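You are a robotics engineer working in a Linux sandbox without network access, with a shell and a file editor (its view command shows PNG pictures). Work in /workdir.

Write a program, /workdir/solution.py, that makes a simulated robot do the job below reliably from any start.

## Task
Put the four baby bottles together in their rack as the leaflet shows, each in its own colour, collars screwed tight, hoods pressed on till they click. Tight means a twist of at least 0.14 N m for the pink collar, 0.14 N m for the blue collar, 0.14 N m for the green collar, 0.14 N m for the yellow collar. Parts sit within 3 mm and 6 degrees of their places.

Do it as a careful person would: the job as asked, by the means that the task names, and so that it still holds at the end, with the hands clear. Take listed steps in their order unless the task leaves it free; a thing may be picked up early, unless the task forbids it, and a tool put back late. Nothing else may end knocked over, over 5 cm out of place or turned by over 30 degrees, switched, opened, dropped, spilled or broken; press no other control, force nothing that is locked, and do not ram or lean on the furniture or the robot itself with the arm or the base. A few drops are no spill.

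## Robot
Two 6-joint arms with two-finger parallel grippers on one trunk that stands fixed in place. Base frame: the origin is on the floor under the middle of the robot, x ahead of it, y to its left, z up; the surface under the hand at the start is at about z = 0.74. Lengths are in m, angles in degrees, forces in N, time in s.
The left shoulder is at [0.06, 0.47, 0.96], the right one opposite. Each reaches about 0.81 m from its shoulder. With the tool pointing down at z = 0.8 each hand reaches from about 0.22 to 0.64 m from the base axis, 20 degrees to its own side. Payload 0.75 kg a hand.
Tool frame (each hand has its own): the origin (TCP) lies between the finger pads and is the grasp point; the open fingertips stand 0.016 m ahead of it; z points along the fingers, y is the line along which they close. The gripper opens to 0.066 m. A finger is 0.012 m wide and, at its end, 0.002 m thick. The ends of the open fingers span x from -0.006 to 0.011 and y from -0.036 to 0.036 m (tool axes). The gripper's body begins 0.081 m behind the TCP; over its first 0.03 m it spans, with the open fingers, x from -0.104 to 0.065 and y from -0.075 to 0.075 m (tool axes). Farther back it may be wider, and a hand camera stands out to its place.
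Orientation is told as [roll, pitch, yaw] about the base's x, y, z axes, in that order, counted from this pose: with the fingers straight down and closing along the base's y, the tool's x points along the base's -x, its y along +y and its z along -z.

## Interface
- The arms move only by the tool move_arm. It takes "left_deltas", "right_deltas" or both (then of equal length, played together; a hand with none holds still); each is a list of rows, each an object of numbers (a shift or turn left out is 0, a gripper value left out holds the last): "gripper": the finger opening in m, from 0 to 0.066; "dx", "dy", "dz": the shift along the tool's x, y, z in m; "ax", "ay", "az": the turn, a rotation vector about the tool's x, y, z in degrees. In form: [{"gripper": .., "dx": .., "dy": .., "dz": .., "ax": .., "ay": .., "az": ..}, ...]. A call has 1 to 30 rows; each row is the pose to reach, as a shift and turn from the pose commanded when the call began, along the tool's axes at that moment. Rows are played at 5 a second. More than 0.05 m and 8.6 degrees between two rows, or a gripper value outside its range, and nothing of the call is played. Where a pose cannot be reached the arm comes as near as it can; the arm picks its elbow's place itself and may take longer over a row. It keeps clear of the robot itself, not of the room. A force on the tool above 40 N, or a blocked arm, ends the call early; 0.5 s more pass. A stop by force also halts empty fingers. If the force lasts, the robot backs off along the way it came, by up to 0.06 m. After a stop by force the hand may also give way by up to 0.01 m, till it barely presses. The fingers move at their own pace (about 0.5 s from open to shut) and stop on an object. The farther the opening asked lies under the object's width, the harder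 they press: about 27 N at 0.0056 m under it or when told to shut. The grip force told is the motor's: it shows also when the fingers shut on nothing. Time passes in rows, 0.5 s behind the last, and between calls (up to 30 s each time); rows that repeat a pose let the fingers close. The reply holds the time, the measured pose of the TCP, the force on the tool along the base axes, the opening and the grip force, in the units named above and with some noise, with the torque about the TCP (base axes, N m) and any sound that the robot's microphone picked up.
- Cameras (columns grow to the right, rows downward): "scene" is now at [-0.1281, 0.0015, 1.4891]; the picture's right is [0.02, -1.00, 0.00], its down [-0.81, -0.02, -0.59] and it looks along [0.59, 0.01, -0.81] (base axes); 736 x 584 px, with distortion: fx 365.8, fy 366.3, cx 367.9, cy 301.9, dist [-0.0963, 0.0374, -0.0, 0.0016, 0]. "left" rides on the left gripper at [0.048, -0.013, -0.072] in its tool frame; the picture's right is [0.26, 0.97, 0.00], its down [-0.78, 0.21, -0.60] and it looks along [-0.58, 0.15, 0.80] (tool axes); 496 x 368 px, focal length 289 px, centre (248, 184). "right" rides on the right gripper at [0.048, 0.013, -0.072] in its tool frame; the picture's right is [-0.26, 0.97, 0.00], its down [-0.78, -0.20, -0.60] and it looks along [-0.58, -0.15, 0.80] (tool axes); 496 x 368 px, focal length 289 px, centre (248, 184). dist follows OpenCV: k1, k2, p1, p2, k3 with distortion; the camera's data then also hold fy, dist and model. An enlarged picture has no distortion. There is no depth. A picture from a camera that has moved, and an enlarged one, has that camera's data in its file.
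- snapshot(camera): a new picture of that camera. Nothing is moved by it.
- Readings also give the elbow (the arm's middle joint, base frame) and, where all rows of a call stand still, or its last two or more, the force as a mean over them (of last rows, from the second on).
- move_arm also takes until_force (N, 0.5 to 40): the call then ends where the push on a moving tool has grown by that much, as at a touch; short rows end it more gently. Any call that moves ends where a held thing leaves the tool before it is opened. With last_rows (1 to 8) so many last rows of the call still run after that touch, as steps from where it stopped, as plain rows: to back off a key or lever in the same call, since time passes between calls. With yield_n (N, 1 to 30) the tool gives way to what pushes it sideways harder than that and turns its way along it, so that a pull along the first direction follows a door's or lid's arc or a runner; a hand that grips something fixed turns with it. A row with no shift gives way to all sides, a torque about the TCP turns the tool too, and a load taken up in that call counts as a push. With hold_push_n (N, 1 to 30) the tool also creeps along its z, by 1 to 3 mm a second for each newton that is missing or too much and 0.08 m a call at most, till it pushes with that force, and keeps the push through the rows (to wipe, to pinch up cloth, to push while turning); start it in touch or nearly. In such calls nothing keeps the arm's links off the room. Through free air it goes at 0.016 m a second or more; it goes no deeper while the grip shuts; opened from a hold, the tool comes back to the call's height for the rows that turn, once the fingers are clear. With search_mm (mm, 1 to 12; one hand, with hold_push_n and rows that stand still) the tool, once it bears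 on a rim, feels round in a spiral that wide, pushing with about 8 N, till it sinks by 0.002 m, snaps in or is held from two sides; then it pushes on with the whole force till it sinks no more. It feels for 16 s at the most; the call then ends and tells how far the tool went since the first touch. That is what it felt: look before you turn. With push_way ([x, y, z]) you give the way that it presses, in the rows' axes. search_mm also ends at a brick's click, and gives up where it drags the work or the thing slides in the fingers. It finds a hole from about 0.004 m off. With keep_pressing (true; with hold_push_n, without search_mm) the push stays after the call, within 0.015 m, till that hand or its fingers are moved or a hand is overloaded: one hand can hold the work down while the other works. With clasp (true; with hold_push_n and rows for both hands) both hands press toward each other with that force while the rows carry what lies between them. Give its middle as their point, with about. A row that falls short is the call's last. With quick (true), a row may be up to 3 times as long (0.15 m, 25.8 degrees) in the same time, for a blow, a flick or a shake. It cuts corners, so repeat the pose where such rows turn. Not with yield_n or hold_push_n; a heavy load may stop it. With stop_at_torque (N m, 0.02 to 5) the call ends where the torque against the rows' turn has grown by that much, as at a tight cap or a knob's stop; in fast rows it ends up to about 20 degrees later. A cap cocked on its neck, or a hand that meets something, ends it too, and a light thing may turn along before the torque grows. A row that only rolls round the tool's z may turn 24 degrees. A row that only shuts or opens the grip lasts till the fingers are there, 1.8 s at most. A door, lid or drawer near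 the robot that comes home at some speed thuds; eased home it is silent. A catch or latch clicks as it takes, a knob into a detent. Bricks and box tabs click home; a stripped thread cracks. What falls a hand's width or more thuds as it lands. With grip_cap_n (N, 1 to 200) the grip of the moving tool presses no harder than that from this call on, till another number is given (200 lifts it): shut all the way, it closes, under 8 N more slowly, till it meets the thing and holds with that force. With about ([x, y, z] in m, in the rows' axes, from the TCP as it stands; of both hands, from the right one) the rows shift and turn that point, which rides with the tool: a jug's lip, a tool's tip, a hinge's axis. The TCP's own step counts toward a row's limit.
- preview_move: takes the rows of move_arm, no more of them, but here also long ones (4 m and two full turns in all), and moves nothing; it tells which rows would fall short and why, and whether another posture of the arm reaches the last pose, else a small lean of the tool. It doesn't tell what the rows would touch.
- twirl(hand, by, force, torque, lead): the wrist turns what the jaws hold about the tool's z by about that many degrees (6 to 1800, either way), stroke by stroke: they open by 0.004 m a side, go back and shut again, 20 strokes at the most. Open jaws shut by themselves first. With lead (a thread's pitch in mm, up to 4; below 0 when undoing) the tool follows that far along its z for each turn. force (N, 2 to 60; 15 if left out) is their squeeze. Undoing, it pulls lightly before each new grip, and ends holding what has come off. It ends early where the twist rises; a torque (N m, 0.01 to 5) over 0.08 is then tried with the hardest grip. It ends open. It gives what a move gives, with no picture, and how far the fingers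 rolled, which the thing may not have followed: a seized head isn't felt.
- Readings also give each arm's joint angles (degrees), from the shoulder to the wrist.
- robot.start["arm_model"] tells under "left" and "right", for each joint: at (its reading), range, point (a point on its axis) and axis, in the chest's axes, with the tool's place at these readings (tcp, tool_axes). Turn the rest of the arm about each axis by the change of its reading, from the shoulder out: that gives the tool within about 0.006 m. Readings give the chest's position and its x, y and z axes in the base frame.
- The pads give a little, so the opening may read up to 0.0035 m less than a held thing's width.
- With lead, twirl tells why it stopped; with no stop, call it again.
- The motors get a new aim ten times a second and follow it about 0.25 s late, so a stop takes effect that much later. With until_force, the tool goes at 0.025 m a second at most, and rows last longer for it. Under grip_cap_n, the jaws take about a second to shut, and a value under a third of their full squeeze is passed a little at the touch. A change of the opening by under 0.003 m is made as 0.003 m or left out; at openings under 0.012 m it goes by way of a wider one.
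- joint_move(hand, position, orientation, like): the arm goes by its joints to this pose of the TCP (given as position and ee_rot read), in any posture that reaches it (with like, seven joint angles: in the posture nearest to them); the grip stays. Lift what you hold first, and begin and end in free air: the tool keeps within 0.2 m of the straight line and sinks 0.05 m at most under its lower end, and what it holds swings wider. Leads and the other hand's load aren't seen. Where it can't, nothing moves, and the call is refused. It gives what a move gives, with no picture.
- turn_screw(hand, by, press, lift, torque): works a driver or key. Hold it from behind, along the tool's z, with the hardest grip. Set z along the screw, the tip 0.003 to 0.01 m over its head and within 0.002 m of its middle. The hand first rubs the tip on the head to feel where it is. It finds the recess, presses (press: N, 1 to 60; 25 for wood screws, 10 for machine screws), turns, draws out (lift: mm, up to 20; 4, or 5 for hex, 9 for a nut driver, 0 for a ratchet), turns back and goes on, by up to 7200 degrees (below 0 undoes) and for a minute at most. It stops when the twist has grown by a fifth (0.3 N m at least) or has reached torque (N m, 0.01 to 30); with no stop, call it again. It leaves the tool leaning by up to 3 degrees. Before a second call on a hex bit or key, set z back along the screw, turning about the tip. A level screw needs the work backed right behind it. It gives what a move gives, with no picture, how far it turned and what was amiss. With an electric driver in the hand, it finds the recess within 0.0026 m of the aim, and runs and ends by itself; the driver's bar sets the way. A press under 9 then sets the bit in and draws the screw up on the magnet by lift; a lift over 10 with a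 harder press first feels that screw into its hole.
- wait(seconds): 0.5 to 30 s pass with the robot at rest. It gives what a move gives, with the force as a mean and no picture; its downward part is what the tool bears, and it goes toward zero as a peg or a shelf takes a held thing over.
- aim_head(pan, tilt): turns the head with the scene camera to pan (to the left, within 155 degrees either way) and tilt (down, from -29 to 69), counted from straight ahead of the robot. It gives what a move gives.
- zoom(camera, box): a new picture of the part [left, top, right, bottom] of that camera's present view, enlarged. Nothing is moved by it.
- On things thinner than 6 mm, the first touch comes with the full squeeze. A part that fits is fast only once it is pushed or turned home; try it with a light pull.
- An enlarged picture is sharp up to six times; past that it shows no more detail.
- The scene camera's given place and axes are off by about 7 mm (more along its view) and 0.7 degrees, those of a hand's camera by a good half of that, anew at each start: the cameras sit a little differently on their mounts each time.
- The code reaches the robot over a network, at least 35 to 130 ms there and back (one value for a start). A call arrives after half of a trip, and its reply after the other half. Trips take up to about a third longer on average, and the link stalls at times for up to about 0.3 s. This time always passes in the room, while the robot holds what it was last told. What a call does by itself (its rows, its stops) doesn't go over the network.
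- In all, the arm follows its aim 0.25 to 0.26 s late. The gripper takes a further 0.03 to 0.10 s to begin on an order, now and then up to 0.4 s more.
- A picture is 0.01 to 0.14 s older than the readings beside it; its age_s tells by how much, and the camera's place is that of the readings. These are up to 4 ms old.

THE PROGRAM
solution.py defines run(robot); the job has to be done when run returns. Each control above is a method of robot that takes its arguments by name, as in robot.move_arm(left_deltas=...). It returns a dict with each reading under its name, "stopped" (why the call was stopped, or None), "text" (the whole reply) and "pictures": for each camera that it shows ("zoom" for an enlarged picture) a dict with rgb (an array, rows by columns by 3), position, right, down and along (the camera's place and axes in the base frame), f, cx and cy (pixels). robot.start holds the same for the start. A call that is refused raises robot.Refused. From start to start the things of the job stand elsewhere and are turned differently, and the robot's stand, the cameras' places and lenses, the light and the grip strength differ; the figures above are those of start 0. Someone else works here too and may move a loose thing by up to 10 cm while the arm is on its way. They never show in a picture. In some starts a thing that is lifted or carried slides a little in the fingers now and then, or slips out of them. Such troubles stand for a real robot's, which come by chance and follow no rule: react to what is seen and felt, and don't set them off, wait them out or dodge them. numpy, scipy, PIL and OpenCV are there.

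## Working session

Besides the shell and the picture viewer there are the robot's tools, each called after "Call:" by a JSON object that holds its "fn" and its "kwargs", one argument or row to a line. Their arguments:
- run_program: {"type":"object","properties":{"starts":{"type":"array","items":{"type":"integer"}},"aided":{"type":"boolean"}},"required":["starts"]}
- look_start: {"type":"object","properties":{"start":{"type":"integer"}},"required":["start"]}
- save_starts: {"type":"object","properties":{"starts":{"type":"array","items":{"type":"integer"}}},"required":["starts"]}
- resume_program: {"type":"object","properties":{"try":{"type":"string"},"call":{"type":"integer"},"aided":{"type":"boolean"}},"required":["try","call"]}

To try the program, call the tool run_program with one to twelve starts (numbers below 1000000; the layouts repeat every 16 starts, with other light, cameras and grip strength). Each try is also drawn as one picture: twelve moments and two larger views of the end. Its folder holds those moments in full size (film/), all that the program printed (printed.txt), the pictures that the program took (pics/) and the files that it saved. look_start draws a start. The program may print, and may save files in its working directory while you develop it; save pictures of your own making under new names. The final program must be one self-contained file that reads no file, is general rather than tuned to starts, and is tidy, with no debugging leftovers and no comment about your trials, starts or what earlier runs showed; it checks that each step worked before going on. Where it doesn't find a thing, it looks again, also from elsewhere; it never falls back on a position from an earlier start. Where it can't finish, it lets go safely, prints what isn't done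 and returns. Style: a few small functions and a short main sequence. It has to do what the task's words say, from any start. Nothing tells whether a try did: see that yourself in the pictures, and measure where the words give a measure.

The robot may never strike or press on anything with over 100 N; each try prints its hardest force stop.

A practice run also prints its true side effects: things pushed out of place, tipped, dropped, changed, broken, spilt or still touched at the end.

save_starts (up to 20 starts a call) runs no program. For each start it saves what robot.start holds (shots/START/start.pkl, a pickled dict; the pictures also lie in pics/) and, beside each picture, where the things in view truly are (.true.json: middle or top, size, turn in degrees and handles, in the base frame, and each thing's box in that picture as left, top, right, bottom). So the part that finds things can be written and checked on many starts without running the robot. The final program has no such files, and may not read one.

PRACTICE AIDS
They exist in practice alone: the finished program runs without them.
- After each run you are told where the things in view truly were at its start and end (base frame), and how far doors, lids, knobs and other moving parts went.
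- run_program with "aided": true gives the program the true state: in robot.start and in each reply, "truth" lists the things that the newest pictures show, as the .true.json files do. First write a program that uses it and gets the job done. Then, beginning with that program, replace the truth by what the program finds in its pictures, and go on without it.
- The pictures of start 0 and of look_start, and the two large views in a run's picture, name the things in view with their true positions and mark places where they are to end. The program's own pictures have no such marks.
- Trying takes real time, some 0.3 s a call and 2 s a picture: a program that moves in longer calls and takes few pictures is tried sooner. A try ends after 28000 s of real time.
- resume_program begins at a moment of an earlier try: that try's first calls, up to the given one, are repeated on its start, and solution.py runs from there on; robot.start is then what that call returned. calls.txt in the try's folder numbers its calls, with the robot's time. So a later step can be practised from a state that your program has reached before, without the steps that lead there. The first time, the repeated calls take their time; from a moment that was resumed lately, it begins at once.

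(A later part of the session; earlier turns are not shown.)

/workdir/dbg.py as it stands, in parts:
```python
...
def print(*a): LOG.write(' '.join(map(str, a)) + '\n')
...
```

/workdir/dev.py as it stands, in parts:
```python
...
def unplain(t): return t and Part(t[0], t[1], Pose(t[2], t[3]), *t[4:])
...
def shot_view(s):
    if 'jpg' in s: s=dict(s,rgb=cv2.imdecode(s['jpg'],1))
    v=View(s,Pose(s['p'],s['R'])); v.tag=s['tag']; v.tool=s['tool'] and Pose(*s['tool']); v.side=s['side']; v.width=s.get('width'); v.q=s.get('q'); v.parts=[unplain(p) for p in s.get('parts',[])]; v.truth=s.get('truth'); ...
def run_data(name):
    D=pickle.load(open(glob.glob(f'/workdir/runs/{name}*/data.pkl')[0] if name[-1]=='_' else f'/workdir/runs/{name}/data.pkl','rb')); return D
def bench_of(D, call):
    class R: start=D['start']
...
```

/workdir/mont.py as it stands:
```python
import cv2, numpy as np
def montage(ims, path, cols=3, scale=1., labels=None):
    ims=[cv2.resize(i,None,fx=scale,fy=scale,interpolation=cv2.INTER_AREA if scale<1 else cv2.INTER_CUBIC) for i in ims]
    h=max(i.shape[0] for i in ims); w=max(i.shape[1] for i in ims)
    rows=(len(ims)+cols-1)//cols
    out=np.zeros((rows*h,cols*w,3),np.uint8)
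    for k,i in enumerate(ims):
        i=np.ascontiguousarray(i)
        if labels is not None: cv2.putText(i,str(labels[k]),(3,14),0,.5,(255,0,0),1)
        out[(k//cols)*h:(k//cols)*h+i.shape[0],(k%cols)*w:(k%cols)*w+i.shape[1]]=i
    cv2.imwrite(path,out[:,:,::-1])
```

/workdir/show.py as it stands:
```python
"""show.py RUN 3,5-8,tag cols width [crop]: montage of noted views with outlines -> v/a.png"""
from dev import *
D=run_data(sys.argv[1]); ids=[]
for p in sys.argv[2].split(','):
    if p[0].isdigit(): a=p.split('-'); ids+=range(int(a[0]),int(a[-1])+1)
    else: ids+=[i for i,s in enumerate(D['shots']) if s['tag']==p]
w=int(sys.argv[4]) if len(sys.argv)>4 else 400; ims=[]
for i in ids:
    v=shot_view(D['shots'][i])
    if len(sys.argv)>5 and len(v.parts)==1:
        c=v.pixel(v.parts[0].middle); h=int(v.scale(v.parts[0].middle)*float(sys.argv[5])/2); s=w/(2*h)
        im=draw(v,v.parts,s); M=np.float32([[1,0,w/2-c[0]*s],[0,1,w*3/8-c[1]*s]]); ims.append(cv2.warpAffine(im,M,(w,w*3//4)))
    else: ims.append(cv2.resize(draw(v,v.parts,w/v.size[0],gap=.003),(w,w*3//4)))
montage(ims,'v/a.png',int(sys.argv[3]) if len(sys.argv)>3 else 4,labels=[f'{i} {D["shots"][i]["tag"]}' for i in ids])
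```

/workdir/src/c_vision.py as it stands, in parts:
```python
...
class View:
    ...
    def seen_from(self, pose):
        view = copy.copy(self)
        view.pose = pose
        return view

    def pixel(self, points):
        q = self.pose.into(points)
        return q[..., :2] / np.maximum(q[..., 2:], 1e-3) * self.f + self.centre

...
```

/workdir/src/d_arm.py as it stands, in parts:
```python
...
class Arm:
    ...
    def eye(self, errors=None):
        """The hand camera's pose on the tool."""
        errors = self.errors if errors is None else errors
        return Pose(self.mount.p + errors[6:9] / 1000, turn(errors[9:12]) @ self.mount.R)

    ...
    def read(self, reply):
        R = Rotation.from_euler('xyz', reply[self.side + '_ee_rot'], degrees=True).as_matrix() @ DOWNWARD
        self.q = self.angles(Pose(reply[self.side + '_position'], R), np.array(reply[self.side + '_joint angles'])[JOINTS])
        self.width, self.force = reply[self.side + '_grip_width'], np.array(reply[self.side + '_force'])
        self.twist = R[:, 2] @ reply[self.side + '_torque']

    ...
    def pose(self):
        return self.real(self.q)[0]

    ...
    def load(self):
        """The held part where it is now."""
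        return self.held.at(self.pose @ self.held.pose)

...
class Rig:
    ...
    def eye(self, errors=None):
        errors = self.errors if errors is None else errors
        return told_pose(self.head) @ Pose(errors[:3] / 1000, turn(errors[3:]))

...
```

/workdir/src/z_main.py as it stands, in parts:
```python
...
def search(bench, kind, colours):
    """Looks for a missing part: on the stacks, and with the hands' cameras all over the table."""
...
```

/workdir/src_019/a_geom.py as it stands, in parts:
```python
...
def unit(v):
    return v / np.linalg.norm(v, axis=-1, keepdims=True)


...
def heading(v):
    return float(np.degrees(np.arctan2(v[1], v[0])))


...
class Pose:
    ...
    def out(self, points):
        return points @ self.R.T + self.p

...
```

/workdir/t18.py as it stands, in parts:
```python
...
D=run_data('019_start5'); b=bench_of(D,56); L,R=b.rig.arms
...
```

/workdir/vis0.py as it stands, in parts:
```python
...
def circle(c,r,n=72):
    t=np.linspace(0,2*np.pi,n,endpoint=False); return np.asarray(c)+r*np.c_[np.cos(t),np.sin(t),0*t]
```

```bash
cd /workdir && cat > t33.py <<'EOF'
from dev import *
import re
for run in sorted(glob.glob('runs/0[12][890]_*')):
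    run=run[5:]
    try: D=run_data(run); log=open(f'runs/{run}/log.txt').read().split('\n')
    except Exception as e: continue
    S=D['shots']
    for k,l in enumerate(log):
        m=re.search(r'#(\d+) last (\w+) ring',l)
        if m:
            s=S[int(m[1])]; tool=Pose(*s['tool']); ring=unplain(s['parts'][0]); T=[t for t in s['truth'] if 'rack' in t['name']]
            nx=[t for t in S[int(m[1])+1]['truth'] if 'rack' in t['name']]
            yaw=T[0]['yaw'] if T else np.nan
            tip=tool.out(np.array([.0025,0,.012]))
            print(run,m[2],'closing dir',round((heading(tool.R[:,1])-yaw)%90),'place',round((heading(tip-ring.pose.p)-yaw)%360),'yaw',yaw,'->',nx and nx[0]['yaw'],[x for x in log[k:k+5] if 'drawn' in x][0].split('drawn')[1][:12],[x for x in log[k:k+5] if 'drawn' in x][0].split()[-2:])
EOF
python3 t33.py; python3 - <<'EOF'
import pickle
L=pickle.load(open('/workdir/layouts.pkl','rb')); print(type(L), (L[0] if not isinstance(L,dict) else list(L.items())[0]).__repr__()[:600])
EOF
```

```text
019_start10 pink closing dir 56 place 55 yaw 79.0 -> 83.0   right 10 [ ['0.0055', '0.0053']
019_start12 green closing dir 45 place 131 yaw -74.0 -> -90.0   left 20 [1 ['0.0042', '0.004']
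019_start13 yellow closing dir 48 place 320 yaw -108.0 -> -88.0   left 10 [2 ['0.0033', '0.0035']
019_start5 green closing dir 31 place 300 yaw -91.0 -> -75.0   left 10 [3 ['0.0052', '0.0033']
019_start5 green closing dir 30 place 119 yaw -75.0 -> -82.0   left 10 [2 ['0.0052', '0.0059']
020_start10 pink closing dir 56 place 56 yaw 79.0 -> 86.0   right 10 [ ['0.005', '0.0055']
020_start12 green closing dir 44 place 134 yaw -74.0 -> -91.0   left 15 [2 ['0.0036', '0.0037']
020_start5 green closing dir 31 place 303 yaw -91.0 -> -76.0   left 10 [2 ['0.0052', '0.0041']
020_start5 green closing dir 30 place 120 yaw -76.0 -> -79.0   left 10 [2 ['0.0052', '0.0056']
020_start8 pink closing dir 53 place 323 yaw -98.0 -> -82.0   left 10 [- ['0.005', '0.0035']
<class 'dict'> (1, {'edge': np.float64(0.3218892381261484), 'rings': [('ring', 'green', array([0.50388924, 0.03623992, 0.7495    ]), array([[1., 0., 0.],
       [0., 1., 0.],
       [0., 0., 1.]])), ('ring', 'blue', array([ 0.59509805, -0.05085824,  0.7495    ]), array([[1., 0., 0.],
       [0., 1., 0.],
       [0., 0., 1.]])), ('ring', 'pink', array([0.59275397, 0.03826883, 0.7495    ]), array([[1., 0., 0.],
       [0., 1., 0.],
       [0., 0., 1.]])), ('ring', 'yellow', array([ 0.5073701 , -0.05256141,  0.7495    ]), array([[1., 0., 0.],
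       [0., 1., 0.],
       [0., 0., 1.]]))], 'loose': [('bottle', 'g
```

```bash
cd /workdir && python3 show.py 020_start10 104,134,166,171,218,219 3 420 0.2 >/dev/null; grep "shut" runs/020_start*/log.txt | awk '{print $1,$NF}' | sed 's/runs.020_//; s/.log.txt:[0-9]*s//' | awk '{a[$1]=a[$1]" "$2*1000} END{for(k in a) print k,a[k]}'; sed -n 366,376p runs/020_start12/log.txt | cut -c1-170; sed -n 356,365p runs/020_start8/log.txt | cut -c1-170
```

```text
start5  5.2 5.2 38.5 38.5 38.5 38.1 13.7 28.1 13.3 35.9 35.5 26.6 25.2 25.9 24.4 52.2 52.2 51.1 52.2
start10  5 37.7 39.8 39.3 38.7 13.5 13.5 13.5 13.8 25.7 27 28.5 28.3 27.5 25.5 52.2 50.5 52.2 50.5 50.5 49.5 50 49.8 48.5 49
start8  5 37.7 37 38.2 38 13.5 13.5 34.3 13.5 27 25.3 26.7 24.8 52.2 52.2 52.2 66 50.5 50.3 49.3 50 50.3
start12  3.6 38.2 38.9 40.6 37.8 13.3 13.7 13.7 35.8 27 26.6 27.3 27.9 52.2 50.5 52.2 66 52.2 50.3 48.6 50.3 48.6
1117s c804  turn  8 24 [0.242 -0.440 0.834] -0.24 [-5.7 8.0 24.1] 0.0469 24 
1120s c805  turn  16 24 [-0.009 -0.151 1.023] -0.3 [2.6 -3.1 27.5] 0.0469 24 
1123s c808  stroke  600 1 0.2 
== collar t=1123 call 808 cpu 88
1131s c811 #152 examine pink collar (0 0.741 0.90 0.98) [0.4 -1.3 -1.6]  | T d=[-2.5 0.0 1.9] tilt 0
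1131s c811  plan pink collar right 14.2 35 0.0528 35 
1136s c815 #153 last pink collar 0.91 [0.872 0.050 -0.971] 0.066  | T d=[-1.6 0.1 0.9] tilt 0
1141s c820  at  [6.3 1.2 7.1] [2.1 1.2 22.2] 
1141s c820  shut  0.066 
Trouble: the fingers do not get hold of the pink collar.
1150s c829  refine  rcrcrcrt [-0.735 0.383 -0.538 0.177 0.001 0.005 0.000] 
1047s c703  turn  8 24 [-0.925 0.354 0.799] -0.29 [-1.1 3.8 24.4] 0.0447 24 
1051s c706  stroke  560 0.8 0.21 
== collar t=1051 call 706 cpu 105
1058s c709 #147 examine pink collar (0 0.741 0.69 0.96) [-0.4 0.9 -2.1]  | T d=[-1.6 -1.2 1.4] tilt 0
1058s c709  plan pink collar right 5.8 20 0.0528 20 
1062s c713 #148 last pink collar 0.89 [0.156 0.298 0.044] 0.066  | T d=[-1.4 -0.9 1.4] tilt 0
1065s c716  at  [6.7 2.4 7.4] [-0.3 -3.3 27.6] 
1065s c716  shut  0.066 
Trouble: the fingers do not get hold of the pink collar.
1073s c725  refine  rcrcrtrc [-0.2 -1.4 -0.3 0.0 -0.0 -0.0 -0.0] 
```

View /workdir/v/a.png

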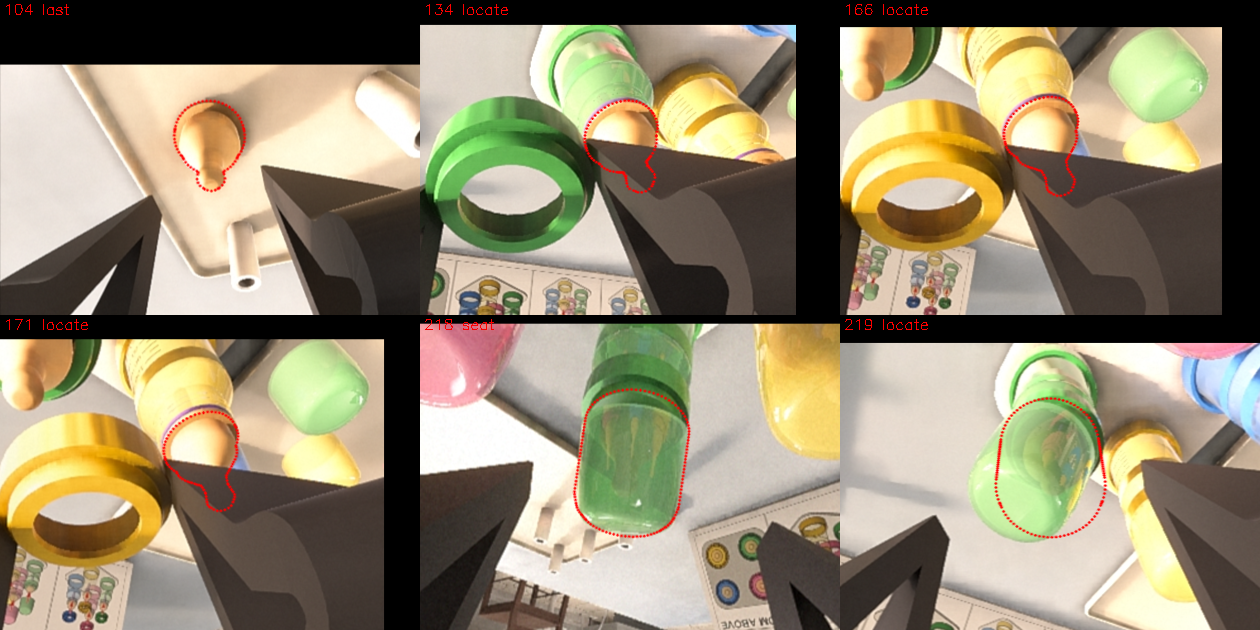

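```bash
cd /workdir && sed -n 120,215p runs/020_start5/log.txt | grep -v "refine\|above" | cut -c1-215
```

```text
322s c223 #68 down vent [0.697 0.801 0.223] [4.6 4.7 11.8]  | T d=[1.0 -2.9 -0.5] tilt 0
326s c228 #69 seat vent 0.95 1.05 [-0.473 -0.755 -0.328] 0.1  | T d=[1.0 -3.4 -1.1] tilt 0
== vent t=326 call 228 cpu 53
333s c230 #70 examine vent (72 0.745 0.88 0.98) (0 0.754 0.22 0.43) (0 0.743 0.24 0.45) (72 0.745 0.89 1.00) [0.9 1.6 -2.2]  | T d=[4.5 -1.3 -3.7] tilt 72
333s c230  plan vent right 18.9 27 0.0144 45 
337s c234 #71 last vent 0.13 [4.9 -1.8 0.6] 0.0289  | T d=[-2.6 -13.1 -1.1] tilt 65
Trouble: the vent is no longer there.
352s c242 #74 survey  15 of 15 7 
== vent t=352 call 242 cpu 57
361s c244 #75 examine vent (65 0.742 0.92 0.39) (0 0.749 0.31 0.43) (0 0.743 0.29 0.52) (65 0.740 0.96 0.91) [0.2 7.3 -3.9]  | T d=[4.0 -1.7 -3.4] tilt 65
361s c244  plan vent right 22.6 36 0.0144 30 
366s c246 #76 examine vent (64 0.739 0.90 1.00) (0 0.751 0.28 0.42) (0 0.744 0.23 0.48) (64 0.739 0.90 0.93) [0.209 -0.174 -0.892]  | T d=[4.2 -1.9 -4.3] tilt 65
366s c246  plan vent right 23.3 36 0.0144 30 
370s c250 #77 last vent 0.91 [1.107 0.480 1.190] 0.0285  | T d=[5.3 -1.4 -3.1] tilt 65
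375s c255  at  [2.4 3.2 5.2] [6.4 6.8 9.2] 
375s c255  shut  0.0281 
Trouble: the fingers do not get hold of the vent.
392s c265 #80 survey  15 of 15 7 
== vent t=392 call 265 cpu 62
402s c267 #81 examine vent (67 0.746 0.76 0.41) (0 0.750 0.31 0.42) (0 0.742 0.28 0.48) (64 0.740 0.96 0.92) [0.1 7.9 -3.7]  | T d=[3.6 -0.6 -3.2] tilt 65
402s c267  plan vent right 24 36 0.0144 30 
408s c269 #82 examine vent (65 0.741 1.00 1.00) (0 0.750 0.38 0.77) (0 0.743 0.18 0.49) (68 0.745 0.97 1.00) [0.6 -0.9 1.4]  | T d=[4.3 -1.4 -1.8] tilt 65
408s c269  plan vent right 23.1 36 0.0144 30 
413s c273 #83 last vent 1 [1.4 0.7 1.0] 0.0285  | T d=[3.6 -1.7 -0.8] tilt 65
414s c274  at  [-0.331 0.667 0.193] [-10.6 -3.4 2.7] 
416s c275  shut  0.0133 
418s c277 #84 hold vent 0.89 [-0.001 0.074 -0.052] 0.91 [0.198 0.055 -0.033] [-0.013 -0.282 -0.000] 0.0133  | T d=[3.5 -1.5 -0.4] tilt 65
425s c279 #85 hold vent 0.89 [-0.001 0.038 0.027] 0.91 [0.185 0.059 0.104] [-0.017 -0.251 -0.000] 0.0133  | T d=[0.9 -3.1 -0.6] tilt 1
425s c279 #86 locate green bottle 0.64 [0.134 -0.577 0.052]  | T d=[1.4 -3.4 0.2] tilt 0
435s c288 #87 down vent [0.7 0.7 1.4] [3.2 5.5 10.4]  | T d=[1.9 -2.3 0.8] tilt 0
440s c293 #88 seat vent 0.82 0.92 [-0.349 0.409 0.369] 0.1  | T d=[1.9 -3.5 -0.2] tilt 0
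== vent t=440 call 293 cpu 66
445s c295 #89 examine vent (64 0.739 0.86 0.80) (0 0.752 0.23 0.43) (0 0.743 0.18 0.48) (64 0.739 0.86 0.82) [0.4 6.0 -4.1]  | T d=[4.2 -0.9 -3.6] tilt 65
445s c295  plan vent right 24.7 34 0.037 30 
449s c299 #90 last vent 0.99 [0.544 -0.459 0.606] 0.0511  | T d=[4.8 -1.4 -2.9] tilt 65
454s c304  at  [-0.103 0.513 -0.848] [-10.3 -5.0 1.5] 
456s c305  shut  0.0359 
458s c307 #91 hold vent 0.87 [-1.7 0.5 -0.2] 0.9 [-2.7 0.9 0.5] [1.261 -0.050 0.000] 0.0359  | T d=[4.7 -0.5 -1.2] tilt 65
464s c309 #92 hold vent 0.93 [-0.564 0.040 0.149] 0.91 [-0.124 0.087 0.264] [0.070 -0.985 0.000] 0.0359  | T d=[1.2 -3.3 -1.1] tilt 1
464s c309 #93 locate blue bottle 0.97 [0.594 -0.774 -0.116]  | T d=[0.3 -2.8 -0.2] tilt 0
472s c316 #94 down vent [0.3 -1.4 0.3] [1.4 0.2 -3.0]  | T d=[1.0 -2.3 -0.4] tilt 1
477s c321 #95 seat vent 0.98 1.08 [1.4 -0.7 -0.4] 1.1  | T d=[1.0 -2.9 -1.1] tilt 0
== vent t=477 call 321 cpu 69
483s c323 #96 examine vent (71 0.745 0.97 1.00) (0 0.754 0.51 0.65) (0 0.741 0.21 0.56) (71 0.745 0.97 1.00) [-0.7 5.3 -1.2]  | T d=[1.9 0.1 -1.7] tilt 70
483s c323  plan vent right 31.6 24 0.037 50 
485s c325 #97 examine vent (71 0.746 1.00 1.00) (0 0.751 0.40 0.52) (0 0.741 0.39 0.50) (71 0.746 1.00 1.00) [0.798 0.357 0.690]  | T d=[2.7 0.5 -1.0] tilt 70
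485s c325  plan vent right 32 24 0.037 50 
489s c329 #98 last vent 1 [-0.229 -0.037 0.380] 0.0507  | T d=[2.4 0.4 -0.6] tilt 70
493s c333  at  [0.497 0.314 1.061] [-11.7 -1.7 0.9] 
495s c334  shut  0.0355 
497s c336 #99 hold vent 0.91 [-0.131 0.007 0.546] 0.94 [0.798 0.299 1.147] [0.455 -1.019 0.000] 0.0355  | T d=[2.4 1.1 -0.9] tilt 70
501s c338 #100 hold vent 0.93 [0.134 -0.003 0.284] 0.95 [1.039 0.194 0.807] [0.254 -1.024 -0.000] 0.0355  | T d=[1.5 -1.1 -0.5] tilt 2
501s c338 #101 locate pink bottle 0.93 [0.868 -0.909 0.029]  | T d=[1.7 -1.8 0.2] tilt 0
510s c347 #102 down vent [0.203 0.627 0.225] [-5.0 -8.0 0.5]  | T d=[2.0 -1.3 -0.3] tilt 3
515s c352 #103 seat vent 0.98 1.08 [1.5 -1.7 0.1] 0.4  | T d=[2.3 -2.6 -0.4] tilt 0
== teat t=515 call 352 cpu 72
526s c357 #106 survey  12 of 12 7 
== teat t=526 call 357 cpu 74
533s c359 #107 examine teat (0 0.743 0.96 1.00) [0.6 1.6 0.3]  | T d=[2.0 -3.0 -0.7] tilt 0
533s c359  plan teat right 0.4 10 0.0296 10 
536s c363 #108 last teat 0.99 [-0.032 0.083 0.428] 0.0437  | T d=[1.9 -2.9 -0.3] tilt 0
541s c367  at  [-0.955 0.358 -0.796] [1.9 0.2 2.0] 
543s c368  shut  0.0266 
545s c370 #109 hold teat 0.81 [1.8 -0.3 -1.7] 0.83 [2.3 -0.4 -2.0] [-0.5 -1.9 -0.0] 0.0244  | T d=[4.0 -3.9 -1.6] tilt 1
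549s c372 #110 hold teat 0.8 [0.572 -0.161 -0.878] 0.8 [0.814 -0.239 -1.103] [-0.216 -0.455 0.000] 0.0244  | T d=[4.0 -3.6 -2.2] tilt 1
549s c372 #111 locate vent 0.93 [-0.493 0.130 -0.198]  | T d=[1.0 -2.7 -1.3] tilt 0
557s c380 #112 down teat [0.5 -1.1 -2.5] [-0.4 1.7 8.8]  | T d=[2.5 -2.8 -2.6] tilt 1
562s c385 #113 seat teat 0.97 1.07 [-0.015 -1.159 -0.034] 0.5  | T d=[1.0 -3.9 -0.2] tilt 0
== teat t=562 call 385 cpu 77
567s c387 #114 examine teat (0 0.743 0.98 1.00) [0.268 0.756 0.482]  | T d=[1.9 -3.0 -0.5] tilt 0
567s c387  plan teat right 1.7 25 0.0296 25 
570s c391 #115 last teat 1 [0.171 0.101 0.175] 0.044  | T d=[2.0 -2.9 -0.3] tilt 0
574s c394  at  [0.649 0.500 0.303] [-1.3 0.7 1.9] 
576s c395  shut  0.0252 
578s c397 #116 hold teat 0.91 [2.5 -0.2 -1.1] 0.91 [3.4 -0.3 -1.5] [-0.0 -1.6 -0.0] 0.0248  | T d=[3.4 -2.3 -1.7] tilt 1
582s c399 #117 hold teat 0.84 [0.821 -0.149 -0.711] 0.83 [1.156 -0.202 -1.114] [0.088 0.494 -0.000] 0.0248  | T d=[1.9 -1.9 -1.7] tilt 1
582s c399 #118 locate vent 0.97 [-0.390 0.665 -0.184]  | T d=[1.5 -3.3 -1.2] tilt 0
```

```bash
cd /workdir && cat > t34.py <<'EOF'
from dev import *
ims=[]
for run,ids in (('020_start10',(104,134,218)),('020_start8',(148,60,100))):
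    D=run_data(run); b=bench_of(D,max(D['states']))
    for i in ids:
        v=shot_view(D['shots'][i]); arm=getattr(b.rig,v.side); im=v.rgb.astype(np.uint8).copy(); lens=v.seen_from(arm.eye())
        for side in (-1,1):
            pts=np.array([(x, side*(v.width/2+y), z) for x,y,z in [(.0092,0,.016),(-.0042,0,.016),(.0092,.002,.016),(.0175,0,-.024),(.0175,.022,-.024),(-.012,0,-.024),(.024,0,-.05),(.024,.03,-.05)]])
            px=lens.pixel(pts); cv2.polylines(im,[cv2.convexHull(px.astype(np.int32))],True,(255,0,0),1)
            for u in px: cv2.circle(im,tuple(int(a) for a in np.clip(u,-999,999)),3,(0,255,255),-1)
        ims.append(im)
cv2.imwrite('v/a.png',np.vstack([np.hstack(ims[:3]),np.hstack(ims[3:])])[:,:,::-1])
EOF
python3 t34.py
```

```text
(no output)
```

View /workdir/v/a.png

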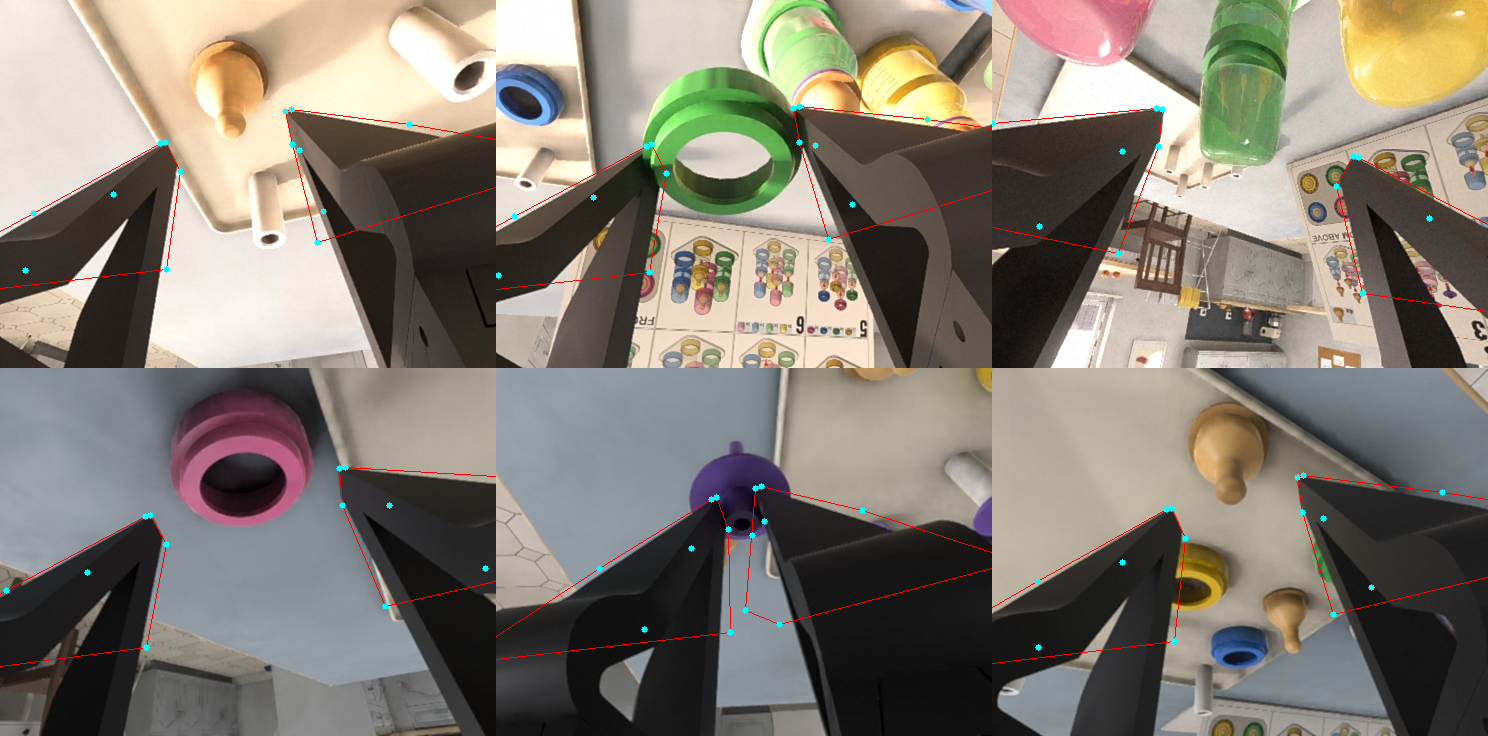

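```bash
cd /workdir && cat > t35.py <<'EOF'
from dev import *
from scipy.optimize import least_squares
obs=[('020_start10',104,1,(420,133)),('020_start10',104,-1,(33,216)),('020_start8',148,1,(490,117)),('020_start8',148,-1,(5,225)),('020_start8',60,1,(384,167)),('020_start8',60,-1,(104,201))]
inner=[('020_start10',104,1,(352,300)),('020_start10',104,-1,(152,300)),('020_start8',60,1,(285,230)),('020_start8',60,-1,(224,270)),('020_start8',148,1,(395,240)),('020_start8',148,-1,(141,290))]
for O,tip in ((obs,(.0092,.002,.016)),(inner,(-.0042,0,.016))):
    V=[]
    for run,i,side,px in O:
        D=run_data(run); b=bench_of(D,max(D['states'])); v=shot_view(D['shots'][i]); V.append((v.seen_from(getattr(b.rig,v.side).eye()),side,np.array(px),v.width))
    def f(x):
        out=[]
        for lens,side,px,w in V:
            a,b=lens.pixel(np.array([[tip[0],side*(w/2+tip[1]),.016],[x[0],side*(w/2+x[1]),-.024]])); d=unit(b-a); out.append(d[0]*(px-a)[1]-d[1]*(px-a)[0])
        return out
    r=least_squares(f,[tip[0]*2,.01]); print(r.x*1000,r.fun)
D=run_data('020_start5')
for i in (70,71,75): print([(t['centre'],t['tilt']) for t in D['shots'][i]['truth'] if 'vent' in t['name']])
EOF
python3 t35.py; grep -n "\.look(" src/* | grep -v "look()" ; python3 show.py 020_start5 70,71,75,77 4 420 0.16 >/dev/null
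```

```text
[18.88 15.26] [-3.15 -1.41  3.93 -0.6   1.5   4.18]
[-13.58   3.04] [-1.95  2.43  3.01  1.57  2.41 -2.65]
[([0.43, -0.041, 0.833], 0), ([0.709, -0.224, 0.757], 72), ([0.71, -0.284, 0.756], 70), ([0.62, -0.301, 0.756], 70)]
[([0.43, -0.041, 0.833], 0), ([0.721, -0.214, 0.755], 65), ([0.72, -0.265, 0.755], 65), ([0.624, -0.287, 0.756], 70)]
[([0.43, -0.041, 0.833], 0), ([0.721, -0.215, 0.755], 65), ([0.721, -0.266, 0.755], 65), ([0.624, -0.291, 0.756], 70)]
src/g_bench.py:56:        return [self.rig.look(np.array([0.48, y, 0.77]), 0.48) for y in (0.03, 0.36, -0.35)]
```

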